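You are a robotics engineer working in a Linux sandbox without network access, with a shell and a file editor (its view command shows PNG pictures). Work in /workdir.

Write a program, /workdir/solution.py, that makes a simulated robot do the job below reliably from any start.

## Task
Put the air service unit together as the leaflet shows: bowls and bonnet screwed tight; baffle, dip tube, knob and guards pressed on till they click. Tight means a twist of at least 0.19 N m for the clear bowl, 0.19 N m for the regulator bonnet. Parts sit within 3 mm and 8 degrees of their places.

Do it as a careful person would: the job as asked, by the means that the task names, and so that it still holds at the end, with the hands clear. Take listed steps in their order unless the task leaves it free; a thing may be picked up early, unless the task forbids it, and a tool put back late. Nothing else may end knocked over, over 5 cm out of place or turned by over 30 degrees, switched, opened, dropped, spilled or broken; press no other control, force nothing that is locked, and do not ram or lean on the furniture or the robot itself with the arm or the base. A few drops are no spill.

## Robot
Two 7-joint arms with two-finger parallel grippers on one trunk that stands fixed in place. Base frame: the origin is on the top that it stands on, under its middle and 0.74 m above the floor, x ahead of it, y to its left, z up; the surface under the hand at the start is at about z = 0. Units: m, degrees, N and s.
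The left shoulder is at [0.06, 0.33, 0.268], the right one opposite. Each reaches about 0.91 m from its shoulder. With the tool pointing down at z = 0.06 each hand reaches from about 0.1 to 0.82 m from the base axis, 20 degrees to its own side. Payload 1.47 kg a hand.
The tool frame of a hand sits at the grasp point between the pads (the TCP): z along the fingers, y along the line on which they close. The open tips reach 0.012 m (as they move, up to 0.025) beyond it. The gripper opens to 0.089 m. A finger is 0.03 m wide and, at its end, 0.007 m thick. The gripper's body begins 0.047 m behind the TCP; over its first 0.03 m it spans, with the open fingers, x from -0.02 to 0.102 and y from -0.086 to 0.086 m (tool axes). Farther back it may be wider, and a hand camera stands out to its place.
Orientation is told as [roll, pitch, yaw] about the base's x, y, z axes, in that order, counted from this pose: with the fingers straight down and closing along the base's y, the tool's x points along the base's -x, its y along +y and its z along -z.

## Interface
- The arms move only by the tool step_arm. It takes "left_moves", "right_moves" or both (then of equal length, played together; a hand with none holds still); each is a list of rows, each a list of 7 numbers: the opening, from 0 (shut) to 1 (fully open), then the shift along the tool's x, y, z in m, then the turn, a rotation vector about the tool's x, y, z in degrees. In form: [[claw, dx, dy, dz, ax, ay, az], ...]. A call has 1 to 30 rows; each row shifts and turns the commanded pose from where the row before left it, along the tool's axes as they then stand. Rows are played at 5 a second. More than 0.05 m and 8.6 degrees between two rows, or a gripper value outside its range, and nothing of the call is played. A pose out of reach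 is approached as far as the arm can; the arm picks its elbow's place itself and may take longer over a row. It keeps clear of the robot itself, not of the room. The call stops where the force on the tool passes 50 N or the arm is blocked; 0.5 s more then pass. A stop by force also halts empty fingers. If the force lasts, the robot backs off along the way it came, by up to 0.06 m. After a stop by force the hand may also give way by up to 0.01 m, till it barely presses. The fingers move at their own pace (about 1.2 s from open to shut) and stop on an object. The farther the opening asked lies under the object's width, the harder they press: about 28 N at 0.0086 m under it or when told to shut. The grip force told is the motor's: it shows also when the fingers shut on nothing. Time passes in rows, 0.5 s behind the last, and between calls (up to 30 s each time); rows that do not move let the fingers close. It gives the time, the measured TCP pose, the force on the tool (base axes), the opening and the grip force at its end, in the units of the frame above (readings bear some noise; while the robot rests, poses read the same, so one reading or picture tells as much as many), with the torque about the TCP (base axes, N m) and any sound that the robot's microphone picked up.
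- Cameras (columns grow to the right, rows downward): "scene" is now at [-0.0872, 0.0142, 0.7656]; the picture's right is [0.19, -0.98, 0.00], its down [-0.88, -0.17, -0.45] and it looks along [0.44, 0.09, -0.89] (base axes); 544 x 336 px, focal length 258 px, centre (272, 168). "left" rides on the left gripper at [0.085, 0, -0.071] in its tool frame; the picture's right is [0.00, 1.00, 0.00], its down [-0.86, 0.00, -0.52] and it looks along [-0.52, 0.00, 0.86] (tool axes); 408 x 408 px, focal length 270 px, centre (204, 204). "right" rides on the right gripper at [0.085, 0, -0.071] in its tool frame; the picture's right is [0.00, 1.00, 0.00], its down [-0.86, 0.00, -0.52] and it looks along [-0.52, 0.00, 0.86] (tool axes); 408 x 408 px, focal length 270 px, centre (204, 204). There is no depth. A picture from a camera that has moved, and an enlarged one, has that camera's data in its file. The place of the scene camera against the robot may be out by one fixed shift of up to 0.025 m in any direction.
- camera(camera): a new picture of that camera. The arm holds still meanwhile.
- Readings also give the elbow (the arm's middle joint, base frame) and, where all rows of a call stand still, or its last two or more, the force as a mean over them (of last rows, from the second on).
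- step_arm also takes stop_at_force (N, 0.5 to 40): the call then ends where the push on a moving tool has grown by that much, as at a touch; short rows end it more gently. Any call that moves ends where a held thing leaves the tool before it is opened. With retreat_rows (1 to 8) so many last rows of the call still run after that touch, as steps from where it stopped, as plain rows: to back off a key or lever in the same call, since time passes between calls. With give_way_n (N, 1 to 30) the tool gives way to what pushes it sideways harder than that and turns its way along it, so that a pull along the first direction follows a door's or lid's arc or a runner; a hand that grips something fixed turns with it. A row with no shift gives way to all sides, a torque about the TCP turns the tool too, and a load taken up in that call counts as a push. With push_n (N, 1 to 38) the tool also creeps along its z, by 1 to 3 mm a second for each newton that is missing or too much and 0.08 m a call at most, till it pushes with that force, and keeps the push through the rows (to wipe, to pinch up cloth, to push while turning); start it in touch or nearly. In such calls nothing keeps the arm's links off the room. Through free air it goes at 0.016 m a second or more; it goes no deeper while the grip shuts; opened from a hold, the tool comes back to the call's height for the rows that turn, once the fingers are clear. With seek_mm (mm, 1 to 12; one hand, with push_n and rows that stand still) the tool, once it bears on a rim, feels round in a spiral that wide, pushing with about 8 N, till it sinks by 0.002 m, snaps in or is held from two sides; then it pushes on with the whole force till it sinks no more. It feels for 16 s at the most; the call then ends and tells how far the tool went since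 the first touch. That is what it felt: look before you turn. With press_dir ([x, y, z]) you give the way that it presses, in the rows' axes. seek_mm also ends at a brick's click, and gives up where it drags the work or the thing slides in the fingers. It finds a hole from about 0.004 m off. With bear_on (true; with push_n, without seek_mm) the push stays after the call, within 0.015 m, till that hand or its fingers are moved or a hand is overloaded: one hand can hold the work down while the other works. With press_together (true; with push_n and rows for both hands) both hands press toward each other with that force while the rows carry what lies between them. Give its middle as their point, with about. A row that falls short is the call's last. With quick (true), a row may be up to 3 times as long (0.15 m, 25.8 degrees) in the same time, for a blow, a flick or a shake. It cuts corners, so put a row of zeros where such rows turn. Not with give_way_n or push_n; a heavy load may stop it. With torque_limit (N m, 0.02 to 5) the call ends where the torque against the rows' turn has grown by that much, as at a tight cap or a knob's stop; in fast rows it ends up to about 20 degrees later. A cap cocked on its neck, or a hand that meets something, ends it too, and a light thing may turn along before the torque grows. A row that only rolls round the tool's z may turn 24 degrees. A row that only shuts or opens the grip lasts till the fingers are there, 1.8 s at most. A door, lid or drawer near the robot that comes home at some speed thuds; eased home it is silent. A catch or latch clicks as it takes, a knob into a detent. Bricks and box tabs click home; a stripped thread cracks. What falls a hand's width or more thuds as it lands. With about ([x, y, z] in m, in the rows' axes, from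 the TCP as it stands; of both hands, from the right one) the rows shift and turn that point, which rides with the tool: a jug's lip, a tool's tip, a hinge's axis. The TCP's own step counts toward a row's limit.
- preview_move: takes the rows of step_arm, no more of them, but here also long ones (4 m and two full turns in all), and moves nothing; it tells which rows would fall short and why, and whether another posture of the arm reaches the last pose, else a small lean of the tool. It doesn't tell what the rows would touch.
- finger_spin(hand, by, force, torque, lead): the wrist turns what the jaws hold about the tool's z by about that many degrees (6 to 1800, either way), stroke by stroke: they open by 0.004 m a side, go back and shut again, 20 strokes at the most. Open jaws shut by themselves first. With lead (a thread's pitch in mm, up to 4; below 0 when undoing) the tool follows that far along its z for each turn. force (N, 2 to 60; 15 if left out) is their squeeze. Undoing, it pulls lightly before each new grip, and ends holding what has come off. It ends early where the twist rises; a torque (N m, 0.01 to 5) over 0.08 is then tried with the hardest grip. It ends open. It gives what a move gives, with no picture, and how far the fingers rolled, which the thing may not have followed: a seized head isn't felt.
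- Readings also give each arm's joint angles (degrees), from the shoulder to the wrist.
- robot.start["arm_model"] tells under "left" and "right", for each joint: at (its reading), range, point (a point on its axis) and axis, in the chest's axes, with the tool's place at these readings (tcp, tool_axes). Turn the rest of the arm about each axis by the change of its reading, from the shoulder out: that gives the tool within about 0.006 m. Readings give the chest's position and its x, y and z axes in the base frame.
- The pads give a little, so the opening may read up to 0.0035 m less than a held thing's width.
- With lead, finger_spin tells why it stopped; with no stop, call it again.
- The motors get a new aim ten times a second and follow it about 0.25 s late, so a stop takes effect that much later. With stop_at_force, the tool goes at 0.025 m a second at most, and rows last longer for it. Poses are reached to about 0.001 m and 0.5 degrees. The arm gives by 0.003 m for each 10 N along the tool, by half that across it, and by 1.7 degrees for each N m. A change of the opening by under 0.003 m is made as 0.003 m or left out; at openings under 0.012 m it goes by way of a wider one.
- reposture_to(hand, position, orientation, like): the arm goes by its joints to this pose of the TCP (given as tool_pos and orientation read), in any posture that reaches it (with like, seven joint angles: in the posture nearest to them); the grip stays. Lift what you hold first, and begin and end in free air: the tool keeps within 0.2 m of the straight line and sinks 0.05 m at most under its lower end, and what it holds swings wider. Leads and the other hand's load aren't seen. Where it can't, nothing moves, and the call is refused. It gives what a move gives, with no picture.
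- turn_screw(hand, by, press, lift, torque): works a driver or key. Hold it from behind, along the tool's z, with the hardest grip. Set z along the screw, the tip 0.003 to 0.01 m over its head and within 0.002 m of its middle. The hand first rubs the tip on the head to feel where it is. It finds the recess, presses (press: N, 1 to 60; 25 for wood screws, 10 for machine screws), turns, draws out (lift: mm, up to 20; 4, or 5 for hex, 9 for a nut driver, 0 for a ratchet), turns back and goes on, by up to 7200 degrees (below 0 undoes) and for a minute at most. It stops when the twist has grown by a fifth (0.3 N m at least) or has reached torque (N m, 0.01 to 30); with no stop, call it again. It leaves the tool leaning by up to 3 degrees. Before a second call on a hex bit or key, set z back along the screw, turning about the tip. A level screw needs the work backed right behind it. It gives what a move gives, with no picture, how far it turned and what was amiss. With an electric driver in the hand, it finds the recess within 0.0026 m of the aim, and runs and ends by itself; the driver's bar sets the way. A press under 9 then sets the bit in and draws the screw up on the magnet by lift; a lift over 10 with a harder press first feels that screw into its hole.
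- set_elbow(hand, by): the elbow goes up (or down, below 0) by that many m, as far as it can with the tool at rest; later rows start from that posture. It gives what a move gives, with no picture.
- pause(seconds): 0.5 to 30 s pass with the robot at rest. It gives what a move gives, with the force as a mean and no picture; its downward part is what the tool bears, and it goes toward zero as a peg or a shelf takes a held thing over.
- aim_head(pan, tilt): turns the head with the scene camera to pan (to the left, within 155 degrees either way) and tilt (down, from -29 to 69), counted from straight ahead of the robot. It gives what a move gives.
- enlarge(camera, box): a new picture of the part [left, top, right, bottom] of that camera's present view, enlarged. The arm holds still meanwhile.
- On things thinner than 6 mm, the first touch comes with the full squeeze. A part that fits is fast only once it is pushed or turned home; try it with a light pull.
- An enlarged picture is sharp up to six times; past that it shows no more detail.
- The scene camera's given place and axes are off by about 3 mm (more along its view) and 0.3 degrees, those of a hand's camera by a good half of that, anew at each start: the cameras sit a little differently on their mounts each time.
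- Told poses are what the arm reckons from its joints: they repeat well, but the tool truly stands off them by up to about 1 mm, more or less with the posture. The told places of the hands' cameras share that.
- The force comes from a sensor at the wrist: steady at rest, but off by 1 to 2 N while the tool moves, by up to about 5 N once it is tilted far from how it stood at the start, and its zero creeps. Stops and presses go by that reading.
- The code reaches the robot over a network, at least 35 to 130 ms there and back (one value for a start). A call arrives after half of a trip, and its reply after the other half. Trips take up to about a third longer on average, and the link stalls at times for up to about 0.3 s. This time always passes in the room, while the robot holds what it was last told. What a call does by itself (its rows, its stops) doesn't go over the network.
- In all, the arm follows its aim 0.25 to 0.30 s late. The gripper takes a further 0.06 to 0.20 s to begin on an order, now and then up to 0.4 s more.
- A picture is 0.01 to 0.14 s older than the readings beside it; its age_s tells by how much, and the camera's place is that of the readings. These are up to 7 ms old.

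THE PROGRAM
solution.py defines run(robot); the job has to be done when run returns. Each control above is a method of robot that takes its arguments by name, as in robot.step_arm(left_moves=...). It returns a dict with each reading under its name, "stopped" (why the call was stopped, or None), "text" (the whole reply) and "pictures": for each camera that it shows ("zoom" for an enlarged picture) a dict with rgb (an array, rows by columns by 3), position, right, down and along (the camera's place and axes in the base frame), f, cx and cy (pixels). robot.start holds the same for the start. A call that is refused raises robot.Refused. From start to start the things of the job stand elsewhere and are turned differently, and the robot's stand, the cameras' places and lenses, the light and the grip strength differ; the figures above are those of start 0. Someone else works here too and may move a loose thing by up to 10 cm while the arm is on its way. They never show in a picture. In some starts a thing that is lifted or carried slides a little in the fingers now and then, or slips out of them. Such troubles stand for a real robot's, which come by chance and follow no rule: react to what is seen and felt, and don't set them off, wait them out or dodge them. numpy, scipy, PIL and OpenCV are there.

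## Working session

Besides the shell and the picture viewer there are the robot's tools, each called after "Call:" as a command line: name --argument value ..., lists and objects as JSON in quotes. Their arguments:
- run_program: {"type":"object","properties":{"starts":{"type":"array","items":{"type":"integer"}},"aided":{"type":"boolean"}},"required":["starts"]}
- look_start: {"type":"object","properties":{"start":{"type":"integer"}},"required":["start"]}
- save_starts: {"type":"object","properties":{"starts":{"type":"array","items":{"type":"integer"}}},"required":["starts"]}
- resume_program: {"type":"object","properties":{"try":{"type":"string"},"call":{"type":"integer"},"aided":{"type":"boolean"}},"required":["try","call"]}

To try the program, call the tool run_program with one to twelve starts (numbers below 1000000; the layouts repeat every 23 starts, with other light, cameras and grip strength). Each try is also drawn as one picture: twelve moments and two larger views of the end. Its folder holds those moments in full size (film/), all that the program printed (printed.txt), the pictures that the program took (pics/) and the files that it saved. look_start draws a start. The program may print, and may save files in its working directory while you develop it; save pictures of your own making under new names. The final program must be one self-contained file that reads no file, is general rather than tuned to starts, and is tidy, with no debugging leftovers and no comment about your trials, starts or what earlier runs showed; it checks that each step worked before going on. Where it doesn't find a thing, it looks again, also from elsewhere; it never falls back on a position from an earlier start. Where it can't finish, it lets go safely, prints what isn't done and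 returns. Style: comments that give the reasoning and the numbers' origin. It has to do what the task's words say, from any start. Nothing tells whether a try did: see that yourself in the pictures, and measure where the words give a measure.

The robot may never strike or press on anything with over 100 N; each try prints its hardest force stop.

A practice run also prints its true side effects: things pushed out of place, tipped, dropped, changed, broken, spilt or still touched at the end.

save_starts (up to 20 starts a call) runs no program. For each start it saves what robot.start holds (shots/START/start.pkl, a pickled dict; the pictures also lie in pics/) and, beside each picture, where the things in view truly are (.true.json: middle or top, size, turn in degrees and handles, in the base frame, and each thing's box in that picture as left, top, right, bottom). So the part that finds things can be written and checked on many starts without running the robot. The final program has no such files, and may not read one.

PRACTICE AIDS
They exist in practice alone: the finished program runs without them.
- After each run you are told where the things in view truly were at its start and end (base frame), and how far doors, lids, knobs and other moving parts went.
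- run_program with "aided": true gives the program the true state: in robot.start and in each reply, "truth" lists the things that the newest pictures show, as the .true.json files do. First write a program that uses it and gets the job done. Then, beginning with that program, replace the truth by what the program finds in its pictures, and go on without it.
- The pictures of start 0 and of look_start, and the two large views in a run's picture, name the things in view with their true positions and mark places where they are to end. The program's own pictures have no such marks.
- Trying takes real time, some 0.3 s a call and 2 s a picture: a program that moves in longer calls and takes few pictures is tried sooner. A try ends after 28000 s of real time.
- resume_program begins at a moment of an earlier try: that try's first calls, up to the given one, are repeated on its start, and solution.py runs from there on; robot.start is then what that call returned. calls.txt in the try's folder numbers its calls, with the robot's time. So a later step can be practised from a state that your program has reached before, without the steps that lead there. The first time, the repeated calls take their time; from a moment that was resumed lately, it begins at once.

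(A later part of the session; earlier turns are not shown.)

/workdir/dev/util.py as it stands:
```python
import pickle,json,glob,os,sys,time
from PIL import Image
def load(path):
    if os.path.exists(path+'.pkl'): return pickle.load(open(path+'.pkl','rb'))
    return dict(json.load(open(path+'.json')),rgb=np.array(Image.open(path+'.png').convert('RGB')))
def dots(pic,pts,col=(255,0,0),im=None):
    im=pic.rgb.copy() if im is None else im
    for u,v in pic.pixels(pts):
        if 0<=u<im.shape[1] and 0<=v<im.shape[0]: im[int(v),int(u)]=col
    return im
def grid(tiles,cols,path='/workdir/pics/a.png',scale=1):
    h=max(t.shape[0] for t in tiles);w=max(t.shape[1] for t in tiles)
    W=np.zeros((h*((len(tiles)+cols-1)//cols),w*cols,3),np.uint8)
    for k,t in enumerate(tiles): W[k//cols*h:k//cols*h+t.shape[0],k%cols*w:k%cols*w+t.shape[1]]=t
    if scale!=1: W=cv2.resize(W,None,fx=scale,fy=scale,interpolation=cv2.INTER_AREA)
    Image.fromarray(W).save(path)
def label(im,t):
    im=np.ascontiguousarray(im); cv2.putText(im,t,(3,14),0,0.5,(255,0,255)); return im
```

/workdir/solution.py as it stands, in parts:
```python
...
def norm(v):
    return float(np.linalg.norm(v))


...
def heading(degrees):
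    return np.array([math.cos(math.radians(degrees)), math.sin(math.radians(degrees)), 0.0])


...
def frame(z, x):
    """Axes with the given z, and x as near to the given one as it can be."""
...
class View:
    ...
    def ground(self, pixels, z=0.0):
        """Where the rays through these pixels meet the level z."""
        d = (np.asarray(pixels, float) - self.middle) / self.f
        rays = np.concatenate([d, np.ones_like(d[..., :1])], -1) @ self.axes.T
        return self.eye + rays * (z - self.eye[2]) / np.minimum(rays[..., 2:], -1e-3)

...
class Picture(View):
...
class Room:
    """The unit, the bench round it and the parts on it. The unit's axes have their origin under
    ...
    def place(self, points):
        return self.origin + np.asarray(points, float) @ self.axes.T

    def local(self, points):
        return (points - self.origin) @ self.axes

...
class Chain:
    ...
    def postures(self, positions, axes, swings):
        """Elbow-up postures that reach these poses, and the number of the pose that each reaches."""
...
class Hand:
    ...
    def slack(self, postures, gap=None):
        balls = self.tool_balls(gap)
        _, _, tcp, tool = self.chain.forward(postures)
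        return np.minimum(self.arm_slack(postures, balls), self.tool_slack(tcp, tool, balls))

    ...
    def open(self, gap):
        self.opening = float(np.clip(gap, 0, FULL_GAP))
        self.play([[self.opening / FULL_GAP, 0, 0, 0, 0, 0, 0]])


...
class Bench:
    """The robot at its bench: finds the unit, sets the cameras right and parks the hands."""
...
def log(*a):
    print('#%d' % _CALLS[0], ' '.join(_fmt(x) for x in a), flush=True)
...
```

Call:
run_program --starts '[1,2,3,4,5,6,7,8,9,10,11,16]'

```text
start 1: the program crashed; ended at 15 s after 8 calls; force stops 0; side effects: none; picture: runs/009_start1/film.png
truly, at the start (base frame, m): swirl ring middle [0.444, 0.126, 0.005], turned 136.0 degrees; filter element middle [0.231, 0.245, 0.017], turned -8.0 degrees; poppet spring middle [0.49, -0.34, 0.008], turned -66.0 degrees; brass poppet middle [0.368, -0.414, 0.009], turned 42.0 degrees; regulator diaphragm middle [0.261, 0.074, 0.01], turned 53.0 degrees; main spring middle [0.11, -0.014, 0.018], turned -66.0 degrees; spring button middle [0.423, -0.122, 0.006], turned -125.0 degrees; filter baffle middle [0.386, 0.337, 0.009], turned 111.0 degrees; clear bowl middle [0.419, 0.024, 0.022], turned 75.0 degrees; bowl guard middle [0.472, 0.22, 0.026], turned -63.0 degrees; clear bowl middle [0.234, -0.068, 0.022], turned -67.0 degrees; bowl guard middle [0.237, 0.17, 0.026], turned -128.0 degrees; regulator knob middle [0.431, -0.25, 0.011], turned -159.0 degrees; dip tube middle [0.427, -0.344, 0.009], turned -119.0 degrees; leaflet middle [0.627, -0.06, 0.133], turned -90.0 degrees
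truly, at the end (base frame, m): swirl ring middle [0.444, 0.126, 0.005], turned 136.0 degrees; filter element middle [0.231, 0.245, 0.017], turned -8.0 degrees; regulator diaphragm middle [0.261, 0.074, 0.01], turned 53.0 degrees; main spring middle [0.11, -0.014, 0.018], turned -66.0 degrees; spring button middle [0.423, -0.122, 0.006], turned -125.0 degrees; filter baffle middle [0.386, 0.337, 0.009], turned 111.0 degrees; clear bowl middle [0.419, 0.024, 0.022], turned 75.0 degrees; bowl guard middle [0.472, 0.22, 0.026], turned -63.0 degrees; clear bowl middle [0.234, -0.068, 0.022], turned -67.0 degrees; bowl guard middle [0.237, 0.17, 0.026], turned -128.0 degrees; regulator knob middle [0.431, -0.25, 0.011], turned -159.0 degrees; dip tube middle [0.427, -0.344, 0.009], turned -119.0 degrees; leaflet middle [0.627, -0.06, 0.133], turned -90.0 degrees
#1 unit 0.8511 [0.3548, -0.0802, -0.01] [1.0, 0.0006, 0.0] 0.9833
Traceback (most recent call last):
  File "solution.py", line 985, in run
    b.calibrate(first); b.calibrate(second); b.park(second)
    ~~~~~~~~~~~^^^^^^^
  File "solution.py", line 937, in calibrate
    hand.go([above], [frame(-Z, self.room.axes @ heading(yaw * hand.chain.mirror))], swings=(0, -25, 25))
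    ~~~~~~~^^^^^^^^^^^^^^^^^^^^^^^^^^^^^^^^^^^^^^^^^^^^^^^^^^^^^^^^^^^^^^^^^^^^^^^^^^^^^^^^^^^^^^^^^^^^^^
  File "solution.py", line 725, in go
    raise Trouble(f"the {self.side} hand can't get where it should")
<run_path>.Trouble: the right hand can't get where it should

start 2: the program crashed; ended at 11 s after 8 calls; force stops 0; side effects: none; picture: runs/009_start2/film.png
truly, at the start (base frame, m): swirl ring middle [0.136, 0.213, 0.005], turned -44.0 degrees; filter element middle [0.282, -0.032, 0.017], turned -115.0 degrees; poppet spring middle [0.344, -0.194, 0.008], turned -20.0 degrees; brass poppet middle [0.435, -0.031, 0.009], turned -40.0 degrees; regulator diaphragm middle [0.109, -0.13, 0.01], turned 117.0 degrees; main spring middle [0.384, -0.326, 0.018], turned -172.0 degrees; spring button middle [0.329, -0.476, 0.006], turned -101.0 degrees; filter baffle middle [0.265, 0.229, 0.009], turned 142.0 degrees; clear bowl middle [0.228, 0.333, 0.022], turned 105.0 degrees; bowl guard middle [0.422, 0.186, 0.026], turned -12.0 degrees; clear bowl middle [0.16, -0.013, 0.022], turned 60.0 degrees; bowl guard middle [0.459, 0.384, 0.026], turned 18.0 degrees; regulator bonnet middle [0.243, -0.322, 0.021], turned 69.0 degrees; regulator knob middle [0.422, -0.183, 0.011], turned -39.0 degrees; dip tube middle [0.456, -0.377, 0.009], turned -113.0 degrees; leaflet middle [0.627, -0.01, 0.133], turned -90.0 degrees
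truly, at the end (base frame, m): swirl ring middle [0.136, 0.213, 0.005], turned -44.0 degrees; filter element middle [0.282, -0.032, 0.017], turned -115.0 degrees; poppet spring middle [0.344, -0.194, 0.008], turned -20.0 degrees; brass poppet middle [0.435, -0.031, 0.009], turned -40.0 degrees; regulator diaphragm middle [0.109, -0.13, 0.01], turned 117.0 degrees; main spring middle [0.384, -0.326, 0.018], turned -172.0 degrees; spring button middle [0.329, -0.476, 0.006], turned -101.0 degrees; filter baffle middle [0.265, 0.229, 0.009], turned 142.0 degrees; clear bowl middle [0.228, 0.333, 0.022], turned 105.0 degrees; bowl guard middle [0.422, 0.186, 0.026], turned -12.0 degrees; clear bowl middle [0.16, -0.013, 0.022], turned 60.0 degrees; bowl guard middle [0.459, 0.384, 0.026], turned 18.0 degrees; regulator bonnet middle [0.243, -0.322, 0.021], turned 69.0 degrees; regulator knob middle [0.422, -0.183, 0.011], turned -39.0 degrees; dip tube middle [0.456, -0.377, 0.009], turned -113.0 degrees; leaflet middle [0.627, -0.01, 0.133], turned -90.0 degrees
#1 unit 0.8162 [0.3447, -0.0183, -0.0061] [1.0, 0.0021, 0.0] 0.9500
Traceback (most recent call last):
  File "solution.py", line 985, in run
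    b.calibrate(first); b.calibrate(second); b.park(second)
    ~~~~~~~~~~~^^^^^^^
  File "solution.py", line 937, in calibrate
    hand.go([above], [frame(-Z, self.room.axes @ heading(yaw * hand.chain.mirror))], swings=(0, -25, 25))
    ~~~~~~~^^^^^^^^^^^^^^^^^^^^^^^^^^^^^^^^^^^^^^^^^^^^^^^^^^^^^^^^^^^^^^^^^^^^^^^^^^^^^^^^^^^^^^^^^^^^^^
  File "solution.py", line 725, in go
    raise Trouble(f"the {self.side} hand can't get where it should")
<run_path>.Trouble: the right hand can't get where it should

start 3: the program crashed; ended at 11 s after 8 calls; force stops 0; side effects: none; picture: runs/009_start3/film.png
truly, at the start (base frame, m): swirl ring middle [0.447, 0.291, 0.005], turned 28.0 degrees; filter element middle [0.193, 0.195, 0.017], turned -109.0 degrees; poppet spring middle [0.449, 0.023, 0.008], turned 134.0 degrees; brass poppet middle [0.49, -0.069, 0.009], turned 137.0 degrees; regulator diaphragm middle [0.237, -0.004, 0.01], turned -149.0 degrees; main spring middle [0.316, -0.208, 0.018], turned -30.0 degrees; spring button middle [0.274, -0.265, 0.006], turned 27.0 degrees; filter baffle middle [0.173, -0.083, 0.009], turned -95.0 degrees; clear bowl middle [0.13, 0.105, 0.022], turned 131.0 degrees; bowl guard middle [0.269, 0.156, 0.026], turned 161.0 degrees; clear bowl middle [0.513, -0.294, 0.022], turned 119.0 degrees; bowl guard middle [0.353, 0.394, 0.026], turned 162.0 degrees; regulator bonnet middle [0.233, -0.361, 0.021], turned -164.0 degrees; regulator knob middle [0.405, -0.148, 0.011], turned 151.0 degrees; dip tube middle [0.494, -0.208, 0.009], turned -180.0 degrees; leaflet middle [0.617, 0.033, 0.133], turned -89.0 degrees
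truly, at the end (base frame, m): swirl ring middle [0.447, 0.291, 0.005], turned 28.0 degrees; filter element middle [0.193, 0.195, 0.017], turned -109.0 degrees; poppet spring middle [0.449, 0.023, 0.008], turned 134.0 degrees; brass poppet middle [0.49, -0.069, 0.009], turned 137.0 degrees; regulator diaphragm middle [0.237, -0.004, 0.01], turned -149.0 degrees; main spring middle [0.316, -0.208, 0.018], turned -30.0 degrees; spring button middle [0.274, -0.265, 0.006], turned 27.0 degrees; filter baffle middle [0.173, -0.083, 0.009], turned -95.0 degrees; clear bowl middle [0.13, 0.105, 0.022], turned 131.0 degrees; bowl guard middle [0.269, 0.156, 0.026], turned 161.0 degrees; clear bowl middle [0.513, -0.294, 0.022], turned 119.0 degrees; bowl guard middle [0.353, 0.394, 0.026], turned 162.0 degrees; regulator bonnet middle [0.233, -0.361, 0.021], turned -164.0 degrees; regulator knob middle [0.405, -0.148, 0.011], turned 151.0 degrees; dip tube middle [0.494, -0.208, 0.009], turned -180.0 degrees; leaflet middle [0.617, 0.033, 0.133], turned -89.0 degrees
#1 unit 0.8503 [0.3726, 0.042, -0.0058] [1.0, 0.0001, 0.0] 0.9801
Traceback (most recent call last):
  File "solution.py", line 985, in run
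    b.calibrate(first); b.calibrate(second); b.park(second)
    ~~~~~~~~~~~^^^^^^^
  File "solution.py", line 937, in calibrate
    hand.go([above], [frame(-Z, self.room.axes @ heading(yaw * hand.chain.mirror))], swings=(0, -25, 25))
    ~~~~~~~^^^^^^^^^^^^^^^^^^^^^^^^^^^^^^^^^^^^^^^^^^^^^^^^^^^^^^^^^^^^^^^^^^^^^^^^^^^^^^^^^^^^^^^^^^^^^^
  File "solution.py", line 725, in go
    raise Trouble(f"the {self.side} hand can't get where it should")
<run_path>.Trouble: the left hand can't get where it should

start 4: the program crashed; ended at 12 s after 8 calls; force stops 0; side effects: none; picture: runs/009_start4/film.png
truly, at the start (base frame, m): swirl ring middle [0.457, 0.374, 0.005], turned -6.0 degrees; filter element middle [0.225, 0.021, 0.017], turned 47.0 degrees; poppet spring middle [0.265, 0.175, 0.008], turned -53.0 degrees; regulator diaphragm middle [0.141, -0.156, 0.01], turned -132.0 degrees; main spring middle [0.327, -0.203, 0.018], turned 45.0 degrees; spring button middle [0.426, -0.116, 0.006], turned 12.0 degrees; filter baffle middle [0.429, 0.231, 0.009], turned 1.0 degrees; clear bowl middle [0.467, 0.072, 0.022], turned 22.0 degrees; bowl guard middle [0.349, 0.392, 0.026], turned -171.0 degrees; clear bowl middle [0.13, 0.014, 0.022], turned -6.0 degrees; bowl guard middle [0.256, 0.285, 0.026], turned -153.0 degrees; regulator bonnet middle [0.35, -0.331, 0.021], turned 159.0 degrees; regulator knob middle [0.473, -0.2, 0.011], turned 35.0 degrees; dip tube middle [0.532, -0.324, 0.009], turned -136.0 degrees; leaflet middle [0.627, 0.04, 0.133], turned -90.0 degrees
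truly, at the end (base frame, m): swirl ring middle [0.457, 0.374, 0.005], turned -6.0 degrees; filter element middle [0.225, 0.021, 0.017], turned 47.0 degrees; poppet spring middle [0.265, 0.175, 0.008], turned -53.0 degrees; brass poppet middle [0.209, -0.082, 0.009], turned 48.0 degrees; regulator diaphragm middle [0.141, -0.156, 0.01], turned -132.0 degrees; main spring middle [0.327, -0.203, 0.018], turned 45.0 degrees; spring button middle [0.426, -0.116, 0.006], turned 12.0 degrees; filter baffle middle [0.429, 0.231, 0.009], turned 1.0 degrees; clear bowl middle [0.467, 0.072, 0.022], turned 22.0 degrees; bowl guard middle [0.349, 0.392, 0.026], turned -171.0 degrees; clear bowl middle [0.13, 0.014, 0.022], turned -6.0 degrees; bowl guard middle [0.256, 0.285, 0.026], turned -153.0 degrees; regulator bonnet middle [0.35, -0.331, 0.021], turned 159.0 degrees; regulator knob middle [0.473, -0.2, 0.011], turned 35.0 degrees; dip tube middle [0.532, -0.324, 0.009], turned -136.0 degrees; leaflet middle [0.627, 0.04, 0.133], turned -90.0 degrees
#1 unit 0.8559 [0.3465, 0.0327, -0.0107] [1.0, 0.0006, 0.0] 0.9934
Traceback (most recent call last):
  File "solution.py", line 985, in run
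    b.calibrate(first); b.calibrate(second); b.park(second)
    ~~~~~~~~~~~^^^^^^^
  File "solution.py", line 937, in calibrate
    hand.go([above], [frame(-Z, self.room.axes @ heading(yaw * hand.chain.mirror))], swings=(0, -25, 25))
    ~~~~~~~^^^^^^^^^^^^^^^^^^^^^^^^^^^^^^^^^^^^^^^^^^^^^^^^^^^^^^^^^^^^^^^^^^^^^^^^^^^^^^^^^^^^^^^^^^^^^^
  File "solution.py", line 725, in go
    raise Trouble(f"the {self.side} hand can't get where it should")
<run_path>.Trouble: the left hand can't get where it should

start 5: the program ran to its end; ended at 53 s after 34 calls; force stops 0; side effects: none; picture: runs/009_start5/film.png
truly, at the start (base frame, m): swirl ring middle [0.209, -0.187, 0.005], turned -78.0 degrees; filter element middle [0.245, 0.372, 0.017], turned -37.0 degrees; regulator diaphragm middle [0.024, -0.232, 0.01], turned 82.0 degrees; main spring middle [0.385, -0.109, 0.018], turned 130.0 degrees; spring button middle [0.306, -0.324, 0.006], turned -58.0 degrees; filter baffle middle [0.372, -0.03, 0.009], turned -8.0 degrees; clear bowl middle [0.063, 0.211, 0.022], turned -115.0 degrees; bowl guard middle [0.369, 0.323, 0.026], turned -159.0 degrees; clear bowl middle [0.094, -0.048, 0.022], turned 103.0 degrees; bowl guard middle [0.199, 0.155, 0.026], turned 144.0 degrees; regulator knob middle [0.407, -0.168, 0.011], turned 171.0 degrees; dip tube middle [0.367, -0.251, 0.009], turned 40.0 degrees; leaflet middle [0.556, -0.091, 0.133], turned -88.0 degrees
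truly, at the end (base frame, m): swirl ring middle [0.209, -0.187, 0.005], turned -78.0 degrees; filter element middle [0.245, 0.372, 0.017], turned -37.0 degrees; poppet spring middle [0.149, -0.16, 0.008], turned -30.0 degrees; brass poppet middle [0.245, -0.301, 0.009], turned -89.0 degrees; regulator diaphragm middle [0.024, -0.232, 0.01], turned 82.0 degrees; main spring middle [0.385, -0.109, 0.018], turned 130.0 degrees; spring button middle [0.306, -0.324, 0.006], turned -58.0 degrees; filter baffle middle [0.372, -0.03, 0.009], turned -8.0 degrees; clear bowl middle [0.063, 0.211, 0.022], turned -115.0 degrees; bowl guard middle [0.369, 0.323, 0.026], turned -159.0 degrees; clear bowl middle [0.094, -0.048, 0.022], turned 103.0 degrees; bowl guard middle [0.199, 0.155, 0.026], turned 144.0 degrees; regulator bonnet middle [0.192, -0.452, 0.021], turned 45.0 degrees; regulator knob middle [0.407, -0.168, 0.011], turned 171.0 degrees; dip tube middle [0.367, -0.251, 0.009], turned 40.0 degrees
#1 unit 0.8183 [0.3171, -0.0089, -0.0083] [1.0, -0.0038, 0.0] 0.9933
#12 calibrate right [-1.99, 1.19, 2.01] [0.1031, 0.4858, -0.7337] [299.05, -9.07, 0.91] [0.9999, -0.015, 0.0] 0.8826
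#23 calibrate left [-1.45, -1.01, -1.16] [-0.1559, 0.0442, -0.0582] [298.83, -11.01, -0.02] [1.0, -0.0035, 0.0] 0.9181
#27 head [-18.52, -2.15, 8.22] 0.9833
#34 time 49.2555 52.2000

start 6: the program ran to its end; ended at 46 s after 39 calls; force stops 0; side effects: none; picture: runs/009_start6/film.png
truly, at the start (base frame, m): swirl ring middle [0.216, 0.072, 0.005], turned -161.0 degrees; filter element middle [0.392, 0.044, 0.017], turned -73.0 degrees; poppet spring middle [0.367, -0.431, 0.008], turned 122.0 degrees; brass poppet middle [0.224, -0.1, 0.009], turned -60.0 degrees; regulator diaphragm middle [0.371, -0.515, 0.01], turned 104.0 degrees; main spring middle [0.212, -0.328, 0.018], turned -72.0 degrees; spring button middle [0.194, -0.265, 0.006], turned -62.0 degrees; filter baffle middle [0.142, 0.143, 0.009], turned -151.0 degrees; clear bowl middle [0.199, -0.165, 0.022], turned 121.0 degrees; bowl guard middle [0.285, 0.407, 0.026], turned -106.0 degrees; clear bowl middle [0.087, -0.144, 0.022], turned 56.0 degrees; bowl guard middle [0.31, 0.16, 0.026], turned -103.0 degrees; regulator bonnet middle [0.279, -0.408, 0.021], turned 125.0 degrees; regulator knob middle [0.328, -0.318, 0.011], turned 63.0 degrees; dip tube middle [0.414, -0.127, 0.009], turned -159.0 degrees; leaflet middle [0.568, -0.141, 0.133], turned -89.0 degrees
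truly, at the end (base frame, m): swirl ring middle [0.216, 0.072, 0.005], turned -161.0 degrees; filter element middle [0.392, 0.044, 0.017], turned -73.0 degrees; poppet spring middle [0.367, -0.431, 0.008], turned 122.0 degrees; brass poppet middle [0.224, -0.1, 0.009], turned -60.0 degrees; regulator diaphragm middle [0.371, -0.515, 0.01], turned 104.0 degrees; main spring middle [0.212, -0.328, 0.018], turned -72.0 degrees; spring button middle [0.194, -0.265, 0.006], turned -62.0 degrees; filter baffle middle [0.142, 0.143, 0.009], turned -151.0 degrees; clear bowl middle [0.199, -0.165, 0.022], turned 121.0 degrees; bowl guard middle [0.285, 0.407, 0.026], turned -106.0 degrees; clear bowl middle [0.087, -0.144, 0.022], turned 56.0 degrees; bowl guard middle [0.31, 0.16, 0.026], turned -103.0 degrees; regulator bonnet middle [0.279, -0.408, 0.021], turned 125.0 degrees; regulator knob middle [0.328, -0.318, 0.011], turned 63.0 degrees; dip tube middle [0.414, -0.127, 0.009], turned -159.0 degrees
#1 unit 0.8579 [0.3066, -0.0976, 0.001] [1.0, -0.0032, 0.0] 0.9865
#12 calibrate right [1.82, -1.05, -3.74] [-0.1876, -0.1393, 0.2127] [297.83, -108.06, 0.17] [1.0, 0.0055, 0.0] 0.9275
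#23 calibrate left [-1.12, -1.07, -2.53] [-0.1336, 0.1233, 0.1841] [299.03, -109.56, -0.5] [1.0, 0.0036, 0.0] 0.9075
#27 head [-5.92, -12.15, -0.78] 0.9795
#39 time 50.3908 44.1000

start 7: the program crashed; ended at 11 s after 8 calls; force stops 0; side effects: none; picture: runs/009_start7/film.png
truly, at the start (base frame, m): swirl ring middle [0.404, 0.286, 0.005], turned -87.0 degrees; filter element middle [0.328, 0.35, 0.017], turned 159.0 degrees; poppet spring middle [0.486, 0.022, 0.008], turned 173.0 degrees; brass poppet middle [0.265, -0.108, 0.009], turned 124.0 degrees; regulator diaphragm middle [0.18, -0.335, 0.01], turned -176.0 degrees; main spring middle [0.178, -0.182, 0.018], turned 53.0 degrees; spring button middle [0.481, -0.036, 0.006], turned 5.0 degrees; filter baffle middle [0.264, 0.163, 0.009], turned -122.0 degrees; clear bowl middle [0.444, 0.18, 0.022], turned -15.0 degrees; bowl guard middle [0.247, 0.253, 0.026], turned -110.0 degrees; clear bowl middle [0.19, 0.006, 0.022], turned 167.0 degrees; bowl guard middle [0.182, 0.135, 0.026], turned -81.0 degrees; regulator bonnet middle [0.578, -0.3, 0.021], turned 50.0 degrees; regulator knob middle [0.37, -0.171, 0.011], turned 15.0 degrees; dip tube middle [0.401, -0.465, 0.009], turned -82.0 degrees; leaflet middle [0.627, 0.04, 0.133], turned -90.0 degrees
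truly, at the end (base frame, m): swirl ring middle [0.404, 0.286, 0.005], turned -87.0 degrees; filter element middle [0.328, 0.35, 0.017], turned 159.0 degrees; poppet spring middle [0.486, 0.022, 0.008], turned 173.0 degrees; brass poppet middle [0.265, -0.108, 0.009], turned 124.0 degrees; regulator diaphragm middle [0.18, -0.335, 0.01], turned -176.0 degrees; main spring middle [0.178, -0.182, 0.018], turned 53.0 degrees; spring button middle [0.481, -0.036, 0.006], turned 5.0 degrees; filter baffle middle [0.264, 0.163, 0.009], turned -122.0 degrees; clear bowl middle [0.444, 0.18, 0.022], turned -15.0 degrees; bowl guard middle [0.247, 0.253, 0.026], turned -110.0 degrees; clear bowl middle [0.19, 0.006, 0.022], turned 167.0 degrees; bowl guard middle [0.182, 0.135, 0.026], turned -81.0 degrees; regulator bonnet middle [0.578, -0.3, 0.021], turned 50.0 degrees; regulator knob middle [0.37, -0.171, 0.011], turned 15.0 degrees; dip tube middle [0.401, -0.465, 0.009], turned -82.0 degrees; leaflet middle [0.627, 0.04, 0.133], turned -90.0 degrees
#1 unit 0.8294 [0.3316, 0.0557, -0.0032] [1.0, -0.0037, 0.0] 0.9933
Traceback (most recent call last):
  File "solution.py", line 985, in run
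    b.calibrate(first); b.calibrate(second); b.park(second)
    ~~~~~~~~~~~^^^^^^^
  File "solution.py", line 937, in calibrate
    hand.go([above], [frame(-Z, self.room.axes @ heading(yaw * hand.chain.mirror))], swings=(0, -25, 25))
    ~~~~~~~^^^^^^^^^^^^^^^^^^^^^^^^^^^^^^^^^^^^^^^^^^^^^^^^^^^^^^^^^^^^^^^^^^^^^^^^^^^^^^^^^^^^^^^^^^^^^^
  File "solution.py", line 725, in go
    raise Trouble(f"the {self.side} hand can't get where it should")
<run_path>.Trouble: the left hand can't get where it should

start 8: the program crashed; ended at 11 s after 8 calls; force stops 0; side effects: none; picture: runs/009_start8/film.png
truly, at the start (base frame, m): swirl ring middle [0.215, 0.269, 0.005], turned 42.0 degrees; filter element middle [0.417, 0.085, 0.017], turned 66.0 degrees; poppet spring middle [0.267, -0.21, 0.008], turned 80.0 degrees; brass poppet middle [0.294, -0.383, 0.009], turned 147.0 degrees; regulator diaphragm middle [0.108, -0.13, 0.01], turned 19.0 degrees; main spring middle [0.329, -0.259, 0.018], turned -51.0 degrees; spring button middle [0.426, -0.277, 0.006], turned 139.0 degrees; filter baffle middle [0.465, 0.147, 0.009], turned 126.0 degrees; clear bowl middle [0.405, 0.36, 0.022], turned 180.0 degrees; bowl guard middle [0.368, 0.242, 0.026], turned 140.0 degrees; clear bowl middle [0.145, 0.006, 0.022], turned 36.0 degrees; bowl guard middle [0.26, 0.401, 0.026], turned -65.0 degrees; regulator bonnet middle [0.425, -0.04, 0.021], turned -128.0 degrees; regulator knob middle [0.246, 0.002, 0.011], turned -116.0 degrees; dip tube middle [0.474, -0.343, 0.009], turned 102.0 degrees; leaflet middle [0.627, 0.04, 0.133], turned -90.0 degrees
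truly, at the end (base frame, m): swirl ring middle [0.215, 0.269, 0.005], turned 42.0 degrees; filter element middle [0.417, 0.085, 0.017], turned 66.0 degrees; poppet spring middle [0.267, -0.21, 0.008], turned 80.0 degrees; brass poppet middle [0.294, -0.383, 0.009], turned 147.0 degrees; regulator diaphragm middle [0.108, -0.13, 0.01], turned 19.0 degrees; main spring middle [0.329, -0.259, 0.018], turned -51.0 degrees; spring button middle [0.426, -0.277, 0.006], turned 139.0 degrees; filter baffle middle [0.465, 0.147, 0.009], turned 126.0 degrees; clear bowl middle [0.405, 0.36, 0.022], turned 180.0 degrees; bowl guard middle [0.368, 0.242, 0.026], turned 140.0 degrees; clear bowl middle [0.145, 0.006, 0.022], turned 36.0 degrees; bowl guard middle [0.26, 0.401, 0.026], turned -65.0 degrees; regulator bonnet middle [0.425, -0.04, 0.021], turned -128.0 degrees; regulator knob middle [0.246, 0.002, 0.011], turned -116.0 degrees; dip tube middle [0.474, -0.343, 0.009], turned 102.0 degrees; leaflet middle [0.627, 0.04, 0.133], turned -90.0 degrees
#1 unit 0.8654 [0.348, 0.0602, -0.0019] [1.0, -0.0012, 0.0] 0.9868
Traceback (most recent call last):
  File "solution.py", line 985, in run
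    b.calibrate(first); b.calibrate(second); b.park(second)
    ~~~~~~~~~~~^^^^^^^
  File "solution.py", line 937, in calibrate
    hand.go([above], [frame(-Z, self.room.axes @ heading(yaw * hand.chain.mirror))], swings=(0, -25, 25))
    ~~~~~~~^^^^^^^^^^^^^^^^^^^^^^^^^^^^^^^^^^^^^^^^^^^^^^^^^^^^^^^^^^^^^^^^^^^^^^^^^^^^^^^^^^^^^^^^^^^^^^
  File "solution.py", line 725, in go
    raise Trouble(f"the {self.side} hand can't get where it should")
<run_path>.Trouble: the left hand can't get where it should

start 9: the program ran to its end; ended at 49 s after 34 calls; force stops 0; side effects: none; picture: runs/009_start9/film.png
truly, at the start (base frame, m): swirl ring middle [0.247, 0.387, 0.005], turned 82.0 degrees; filter element middle [0.422, 0.127, 0.017], turned -119.0 degrees; brass poppet middle [0.376, -0.236, 0.009], turned -131.0 degrees; regulator diaphragm middle [0.102, -0.017, 0.01], turned -156.0 degrees; main spring middle [0.185, -0.367, 0.018], turned -32.0 degrees; spring button middle [0.303, -0.201, 0.006], turned -10.0 degrees; filter baffle middle [0.186, 0.349, 0.009], turned -69.0 degrees; clear bowl middle [0.361, 0.221, 0.022], turned 51.0 degrees; bowl guard middle [0.265, 0.268, 0.026], turned 99.0 degrees; clear bowl middle [0.403, -0.147, 0.022], turned 24.0 degrees; bowl guard middle [0.104, 0.199, 0.026], turned -39.0 degrees; regulator bonnet middle [0.358, -0.366, 0.021], turned 96.0 degrees; regulator knob middle [0.199, -0.438, 0.011], turned -170.0 degrees; dip tube middle [0.185, -0.065, 0.009], turned -91.0 degrees; leaflet middle [0.572, -0.021, 0.133], turned -90.0 degrees
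truly, at the end (base frame, m): swirl ring middle [0.247, 0.387, 0.005], turned 82.0 degrees; filter element middle [0.422, 0.127, 0.017], turned -119.0 degrees; poppet spring middle [0.205, 0.117, 0.008], turned -61.0 degrees; brass poppet middle [0.376, -0.236, 0.009], turned -131.0 degrees; regulator diaphragm middle [0.102, -0.017, 0.01], turned -156.0 degrees; main spring middle [0.185, -0.367, 0.018], turned -32.0 degrees; spring button middle [0.303, -0.201, 0.006], turned -10.0 degrees; filter baffle middle [0.186, 0.349, 0.009], turned -69.0 degrees; clear bowl middle [0.361, 0.221, 0.022], turned 51.0 degrees; bowl guard middle [0.265, 0.268, 0.026], turned 99.0 degrees; clear bowl middle [0.403, -0.147, 0.022], turned 24.0 degrees; bowl guard middle [0.104, 0.199, 0.026], turned -39.0 degrees; regulator bonnet middle [0.358, -0.366, 0.021], turned 96.0 degrees; regulator knob middle [0.199, -0.438, 0.011], turned -170.0 degrees; dip tube middle [0.185, -0.065, 0.009], turned -91.0 degrees
#1 unit 0.8263 [0.3156, 0.0006, -0.0126] [1.0, 0.0003, 0.0] 0.9801
#12 calibrate left [0.27, -2.43, 0.86] [-0.273, -0.4225, 0.7809] [299.37, -10.66, -1.12] [0.9999, 0.0135, 0.0] 0.8968
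#23 calibrate right [0.1, -1.24, -1.36] [-0.2738, 0.0015, 0.0236] [299.79, -8.71, -0.66] [1.0, -0.0018, 0.0] 0.9253
#27 head [-16.17, -9.33, 11.87] 0.9733
#34 time 50.0345 48.2000

start 10: the program crashed; ended at 11 s after 8 calls; force stops 0; side effects: none; picture: runs/009_start10/film.png
truly, at the start (base frame, m): swirl ring middle [0.265, -0.011, 0.005], turned -117.0 degrees; filter element middle [0.362, 0.288, 0.017], turned -45.0 degrees; regulator diaphragm middle [0.476, -0.195, 0.01], turned 109.0 degrees; main spring middle [0.105, -0.058, 0.018], turned 152.0 degrees; spring button middle [0.465, -0.273, 0.006], turned 156.0 degrees; filter baffle middle [0.229, 0.052, 0.009], turned 32.0 degrees; clear bowl middle [0.482, 0.367, 0.022], turned 25.0 degrees; bowl guard middle [0.44, 0.198, 0.026], turned 163.0 degrees; clear bowl middle [0.471, -0.039, 0.022], turned -48.0 degrees; bowl guard middle [0.247, 0.317, 0.026], turned 71.0 degrees; regulator bonnet middle [0.277, -0.222, 0.021], turned 91.0 degrees; regulator knob middle [0.37, -0.397, 0.011], turned 85.0 degrees; dip tube middle [0.389, -0.179, 0.009], turned 37.0 degrees; leaflet middle [0.627, 0.04, 0.133], turned -90.0 degrees
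truly, at the end (base frame, m): swirl ring middle [0.265, -0.011, 0.005], turned -117.0 degrees; filter element middle [0.362, 0.288, 0.017], turned -45.0 degrees; poppet spring middle [0.14, -0.294, 0.008], turned 77.0 degrees; brass poppet middle [0.059, -0.193, 0.009], turned 104.0 degrees; regulator diaphragm middle [0.476, -0.195, 0.01], turned 109.0 degrees; main spring middle [0.105, -0.058, 0.018], turned 152.0 degrees; spring button middle [0.465, -0.273, 0.006], turned 156.0 degrees; filter baffle middle [0.229, 0.052, 0.009], turned 32.0 degrees; clear bowl middle [0.482, 0.367, 0.022], turned 25.0 degrees; bowl guard middle [0.44, 0.198, 0.026], turned 163.0 degrees; clear bowl middle [0.471, -0.039, 0.022], turned -48.0 degrees; bowl guard middle [0.247, 0.317, 0.026], turned 71.0 degrees; regulator bonnet middle [0.277, -0.222, 0.021], turned 91.0 degrees; regulator knob middle [0.37, -0.397, 0.011], turned 85.0 degrees; dip tube middle [0.389, -0.179, 0.009], turned 37.0 degrees; leaflet middle [0.627, 0.04, 0.133], turned -90.0 degrees
#1 unit 0.8585 [0.3487, 0.026, -0.004] [1.0, -0.0014, 0.0] 0.9967
Traceback (most recent call last):
  File "solution.py", line 985, in run
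    b.calibrate(first); b.calibrate(second); b.park(second)
    ~~~~~~~~~~~^^^^^^^
  File "solution.py", line 937, in calibrate
    hand.go([above], [frame(-Z, self.room.axes @ heading(yaw * hand.chain.mirror))], swings=(0, -25, 25))
    ~~~~~~~^^^^^^^^^^^^^^^^^^^^^^^^^^^^^^^^^^^^^^^^^^^^^^^^^^^^^^^^^^^^^^^^^^^^^^^^^^^^^^^^^^^^^^^^^^^^^^
  File "solution.py", line 725, in go
    raise Trouble(f"the {self.side} hand can't get where it should")
<run_path>.Trouble: the left hand can't get where it should

start 11: the program crashed; ended at 12 s after 8 calls; force stops 0; side effects: none; picture: runs/009_start11/film.png
truly, at the start (base frame, m): filter element middle [0.154, 0.182, 0.017], turned -5.0 degrees; regulator diaphragm middle [0.046, -0.143, 0.01], turned 73.0 degrees; main spring middle [0.289, -0.183, 0.018], turned -44.0 degrees; spring button middle [0.312, -0.37, 0.006], turned 94.0 degrees; clear bowl middle [0.376, 0.316, 0.022], turned -11.0 degrees; bowl guard middle [0.304, 0.474, 0.026], turned -165.0 degrees; clear bowl middle [0.39, 0.066, 0.022], turned -46.0 degrees; bowl guard middle [0.22, 0.35, 0.026], turned -168.0 degrees; regulator bonnet middle [0.474, -0.252, 0.021], turned 26.0 degrees; regulator knob middle [0.408, -0.165, 0.011], turned 53.0 degrees; dip tube middle [0.24, 0.062, 0.009], turned 71.0 degrees; leaflet middle [0.577, 0.09, 0.133], turned -90.0 degrees
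truly, at the end (base frame, m): filter element middle [0.154, 0.182, 0.017], turned -5.0 degrees; poppet spring middle [0.046, -0.25, 0.008], turned 85.0 degrees; brass poppet middle [0.21, -0.045, 0.009], turned 54.0 degrees; regulator diaphragm middle [0.046, -0.143, 0.01], turned 73.0 degrees; main spring middle [0.289, -0.183, 0.018], turned -44.0 degrees; spring button middle [0.312, -0.37, 0.006], turned 94.0 degrees; clear bowl middle [0.376, 0.316, 0.022], turned -11.0 degrees; bowl guard middle [0.304, 0.474, 0.026], turned -165.0 degrees; clear bowl middle [0.39, 0.066, 0.022], turned -46.0 degrees; bowl guard middle [0.22, 0.35, 0.026], turned -168.0 degrees; regulator bonnet middle [0.474, -0.252, 0.021], turned 26.0 degrees; regulator knob middle [0.408, -0.165, 0.011], turned 53.0 degrees; dip tube middle [0.24, 0.062, 0.009], turned 71.0 degrees; leaflet middle [0.577, 0.09, 0.133], turned -90.0 degrees
#1 unit 0.8546 [0.3116, 0.0969, -0.0083] [1.0, -0.0039, 0.0] 0.9898
Traceback (most recent call last):
  File "solution.py", line 985, in run
    b.calibrate(first); b.calibrate(second); b.park(second)
    ~~~~~~~~~~~^^^^^^^
  File "solution.py", line 937, in calibrate
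    hand.go([above], [frame(-Z, self.room.axes @ heading(yaw * hand.chain.mirror))], swings=(0, -25, 25))
    ~~~~~~~^^^^^^^^^^^^^^^^^^^^^^^^^^^^^^^^^^^^^^^^^^^^^^^^^^^^^^^^^^^^^^^^^^^^^^^^^^^^^^^^^^^^^^^^^^^^^^
  File "solution.py", line 725, in go
    raise Trouble(f"the {self.side} hand can't get where it should")
<run_path>.Trouble: the left hand can't get where it should

start 16: the program ran to its end; ended at 48 s after 34 calls; force stops 0; side effects: none; picture: runs/009_start16/film.png
truly, at the start (base frame, m): swirl ring middle [0.407, 0.045, 0.005], turned 98.0 degrees; filter element middle [0.351, 0.469, 0.017], turned 67.0 degrees; poppet spring middle [0.45, -0.351, 0.008], turned -35.0 degrees; brass poppet middle [0.49, -0.255, 0.009], turned 25.0 degrees; regulator diaphragm middle [0.097, 0.095, 0.01], turned -86.0 degrees; main spring middle [0.235, -0.188, 0.018], turned -81.0 degrees; filter baffle middle [0.369, 0.207, 0.009], turned -10.0 degrees; clear bowl middle [0.194, 0.149, 0.022], turned -62.0 degrees; bowl guard middle [0.023, 0.178, 0.026], turned -124.0 degrees; clear bowl middle [0.414, -0.042, 0.022], turned -134.0 degrees; bowl guard middle [0.239, 0.265, 0.026], turned -73.0 degrees; regulator bonnet middle [0.224, -0.032, 0.021], turned 61.0 degrees; regulator knob middle [0.204, -0.27, 0.011], turned -36.0 degrees; dip tube middle [0.426, 0.152, 0.009], turned 176.0 degrees; leaflet middle [0.577, 0.09, 0.133], turned -90.0 degrees
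truly, at the end (base frame, m): swirl ring middle [0.407, 0.045, 0.005], turned 98.0 degrees; filter element middle [0.351, 0.469, 0.017], turned 67.0 degrees; poppet spring middle [0.45, -0.351, 0.008], turned -35.0 degrees; brass poppet middle [0.49, -0.255, 0.009], turned 25.0 degrees; regulator diaphragm middle [0.097, 0.095, 0.01], turned -86.0 degrees; main spring middle [0.235, -0.188, 0.018], turned -81.0 degrees; spring button middle [0.075, 0.019, 0.006], turned -16.0 degrees; filter baffle middle [0.369, 0.207, 0.009], turned -10.0 degrees; clear bowl middle [0.194, 0.149, 0.022], turned -62.0 degrees; bowl guard middle [0.023, 0.178, 0.026], turned -124.0 degrees; clear bowl middle [0.414, -0.042, 0.022], turned -134.0 degrees; bowl guard middle [0.239, 0.265, 0.026], turned -73.0 degrees; regulator bonnet middle [0.224, -0.032, 0.021], turned 61.0 degrees; regulator knob middle [0.204, -0.27, 0.011], turned -36.0 degrees; dip tube middle [0.426, 0.152, 0.009], turned 176.0 degrees
#1 unit 0.8395 [0.2866, 0.0972, -0.012] [1.0, -0.0048, 0.0] 0.9966
#12 calibrate left [0.45, 0.3, 3.22] [-0.3508, -0.2738, 0.7609] [298.6, 90.74, 1.23] [0.9999, 0.0135, 0.0] 0.8838
#23 calibrate right [0.12, -0.29, -2.33] [-0.0292, 0.0586, -0.2611] [296.68, 90.27, 0.49] [1.0, -0.0045, 0.0] 0.9362
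#27 head [9.9, -6.81, 12.13] 0.9933
#34 time 51.0928 47.4000
```

```bash
cd /workdir && for s in 2 3 1; do cut -c1-330 runs/009_start$s/calls.txt; cat runs/009_start$s/printed.txt | head -5; done
```

```text
1 0.3 s enlarge
2 3.9 s reposture_to
3 5.6 s reposture_to
4 5.7 s enlarge
5 8.3 s reposture_to
6 8.3 s enlarge
7 10.9 s reposture_to
8 10.9 s enlarge
#1 unit 0.8162 [0.3447, -0.0183, -0.0061] [1.0, 0.0021, 0.0] 0.9500
Traceback (most recent call last):
1 0.3 s enlarge
2 3.9 s reposture_to
3 5.7 s reposture_to
4 5.8 s enlarge
5 8.4 s reposture_to
6 8.5 s enlarge
7 11.0 s reposture_to
8 11.1 s enlarge
#1 unit 0.8503 [0.3726, 0.042, -0.0058] [1.0, 0.0001, 0.0] 0.9801
Traceback (most recent call last):
1 0.3 s enlarge
2 4.0 s reposture_to
3 9.7 s reposture_to
4 9.8 s enlarge
5 12.4 s reposture_to
6 12.5 s enlarge
7 15.0 s reposture_to
8 15.1 s enlarge
#1 unit 0.8511 [0.3548, -0.0802, -0.01] [1.0, 0.0006, 0.0] 0.9833
Traceback (most recent call last):
```

```bash
cd /workdir && cat > /tmp/t.py <<'EOF'
exec(open('/workdir/solution.py').read()); exec(open('/workdir/dev/util.py').read())
st=pickle.load(open('shots/2/start.pkl','rb'))
print(st.keys())
print(st['arm_model']['left']['range'], st['arm_model']['right']['range'])
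print(st['text'][:1500])
class R: start=st
b=Bench(R)
b.room=Room(np.array([0.33,-0.018,0]),np.eye(3))
for h in b.hands: h.room=b.room
h=b.hands[1]
for yaw in (135,45,-45,-135,180,-160):
    p,w=h.chain.postures(np.array([b.room.place([0,0,0.19])]),np.array([frame(-Z,heading(yaw))]),(0,-25,25))
    print(yaw,np.round(p), h.slack(p) if len(p) else None)
EOF
python3 /tmp/t.py
```

```text
dict_keys(['stopped', 'text', 'clock', 'left_tool_pos', 'left_orientation', 'left_force', 'left_moment', 'left_finger_gap', 'left_grip_force', 'left_joint angles', 'left_elbow', 'right_tool_pos', 'right_orientation', 'right_force', 'right_moment', 'right_finger_gap', 'right_grip_force', 'right_joint angles', 'right_elbow', 'chest position', 'chest axes', 'head pan, tilt', 'pictures', 'arm_model'])
[[-175.0, 175.0], [-116.0, 118.0], [-175.0, 175.0], [-3.0, 181.0], [-175.0, 175.0], [-95.0, 178.0], [-175.0, 175.0]] [[-175.0, 175.0], [-116.0, 118.0], [-175.0, 175.0], [-3.0, 181.0], [-175.0, 175.0], [-95.0, 178.0], [-175.0, 175.0]]
clock: 0.0
left_tool_pos: [0.388, 0.0571, 0.3076]
left_orientation: [0.0, -0.2, -0.1]
left_force: [0.0, 0.0, 0.0]
left_moment: [0.0, 0.0, 0.0]
left_finger_gap: 0.0888
left_grip_force: 0.1
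left_joint angles: [32.5, -10.4, 6.6, 115.0, 1.1, 75.2, -141.3]
left_elbow: [0.0549, 0.326, 0.5659]
right_tool_pos: [0.3363, -0.2008, 0.3451]
right_orientation: [0.0, 0.0, 0.0]
right_force: [0.0, 0.0, 0.0]
right_moment: [0.0, 0.0, 0.0]
right_finger_gap: 0.0888
right_grip_force: 0.0
right_joint angles: [62.0, -38.5, -25.1, 127.5, -15.3, 88.4, -137.7]
right_elbow: [0.012, -0.469, 0.527]
chest position: [0.0001, 0.0, 0.2683]
chest axes: [[1.0, 0.0004, 0.0], [-0.0004, 1.0, 0.0], [0.0, 0.0, 1.0]]
head pan, tilt: [5.0, 63.5]
135 [[ 49.  -8.   0. 133.  -0.  56. -86.]
 [ 75.  -9. -25. 133.  -5.  56. -82.]
 [ 23.  -9.  25. 133.   5.  56. -90.]] [-0.01465268 -0.01465268 -0.01465268]
45 [[ 49.  -8.   0. 133.  -0.  56.   4.]
 [ 75.  -9. -25. 133.  -5.  56.   8.]
 [ 23.  -9.  25. 133.   5.  56.   0.]] [-0.01319171 -0.01319171 -0.01319171]
-45 [[ 49.  -8.   0. 133.  -0.  56.  94.]
 [ 75.  -9. -25. 133.  -5.  56.  98.]
 [ 23.  -9.  25. 133.   5.  56.  90.]] [-0.01465268 -0.01465268 -0.01465268]
-135 [] None
180 [[  49.   -8.    0.  133.   -0.   56. -131.]
 [  75.   -9.  -25.  133.   -5.   56. -127.]
 [  23.   -9.   25.  133.    5.   56. -135.]] [-0.01373259 -0.01373259 -0.01373259]
-160 [[  49.   -8.    0.  133.   -0.   56. -151.]
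 [  75.   -9.  -25.  133.   -5.   56. -147.]
 [  23.   -9.   25.  133.    5.   56. -155.]] [-0.02737551 -0.02737551 -0.02737551]
```

```bash
cd /workdir && cat > /tmp/t.py <<'EOF'
exec(open('/workdir/solution.py').read()); exec(open('/workdir/dev/util.py').read())
s=pickle.load(open('runs/009_start9/survey.pkl','rb'))
print([ (n,p['rgb'].shape,round(p['f'])) for n,p,t in s['pics']])
grid([p['rgb'] for n,p,t in s['pics'] if n=='head'],2)
grid([p['rgb'] for n,p,t in s['pics'] if n!='head'],2,'/workdir/pics/b.png')
EOF
python3 /tmp/t.py
```

```text
[('head', (336, 544, 3), 537), ('head', (336, 544, 3), 537), ('head', (336, 544, 3), 537), ('head', (336, 544, 3), 537), ('left', (408, 408, 3), 270), ('right', (408, 408, 3), 270)]
```

View /workdir/pics/a.png

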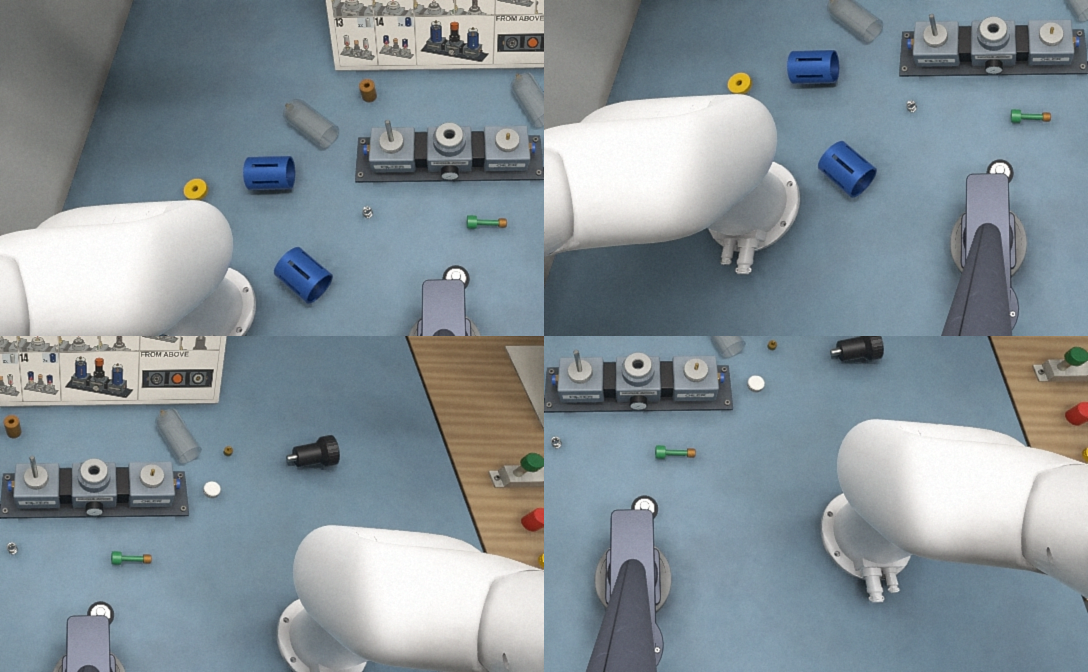

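View /workdir/pics/b.png

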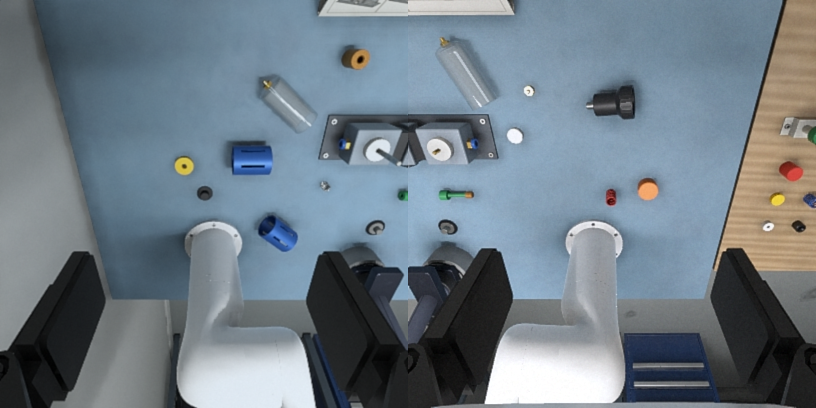

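```bash
cd /workdir
cat > /tmp/t.py <<'EOF'
exec(open('/workdir/solution.py').read()); exec(open('/workdir/dev/util.py').read())
tiles=[]
for f in ['runs/009_start9','runs/009_start16','runs/008_start14']:
    s=pickle.load(open(f+'/survey.pkl','rb'))
    room=Room(s['origin'],s['axes'])
    n,p,t=s['pics'][-1]
    pic=Picture(p)
    g=room.local(pic.ground(np.stack(np.meshgrid(np.arange(408)+.5,np.arange(408)+.5),-1)))
    on=(g[...,0]>-0.42)&(g[...,0]<0.38)&(np.abs(g[...,1])<0.59)
    L=np.log(pic.smooth+12)
    ch=np.stack([L[...,2]-L[...,0],L[...,1]-(L[...,0]+L[...,2])/2],-1); lum=L.mean(2)
    med=np.median(ch[on],0); print(med,np.median(pic.rgb[on],0))
    d=np.linalg.norm((ch-med)*[1,2],axis=2)
    w=(on&(d<0.12)).astype(np.float32)
    bg=cv2.GaussianBlur(L*w[...,None],(0,0),14)/(cv2.GaussianBlur(w,(0,0),14)[...,None]+1e-6)
    D=L-bg
    c=np.hypot(D[...,2]-D[...,0],2*D[...,1]-D[...,0]-D[...,2]); l=D.mean(2)
    tiles+=[pic.rgb,np.dstack([np.clip(c*1000,0,255)]*3).astype(np.uint8),np.dstack([np.clip(128+l*250,0,255)]*3).astype(np.uint8)]
grid(tiles,3)
EOF
python3 /tmp/t.py
```

```text
[0.27050877 0.01986408] [130. 152. 171.]
[0.16123533 0.05250931] [166. 191. 196.]
[0.23622942 0.02914858] [156. 181. 199.]
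```

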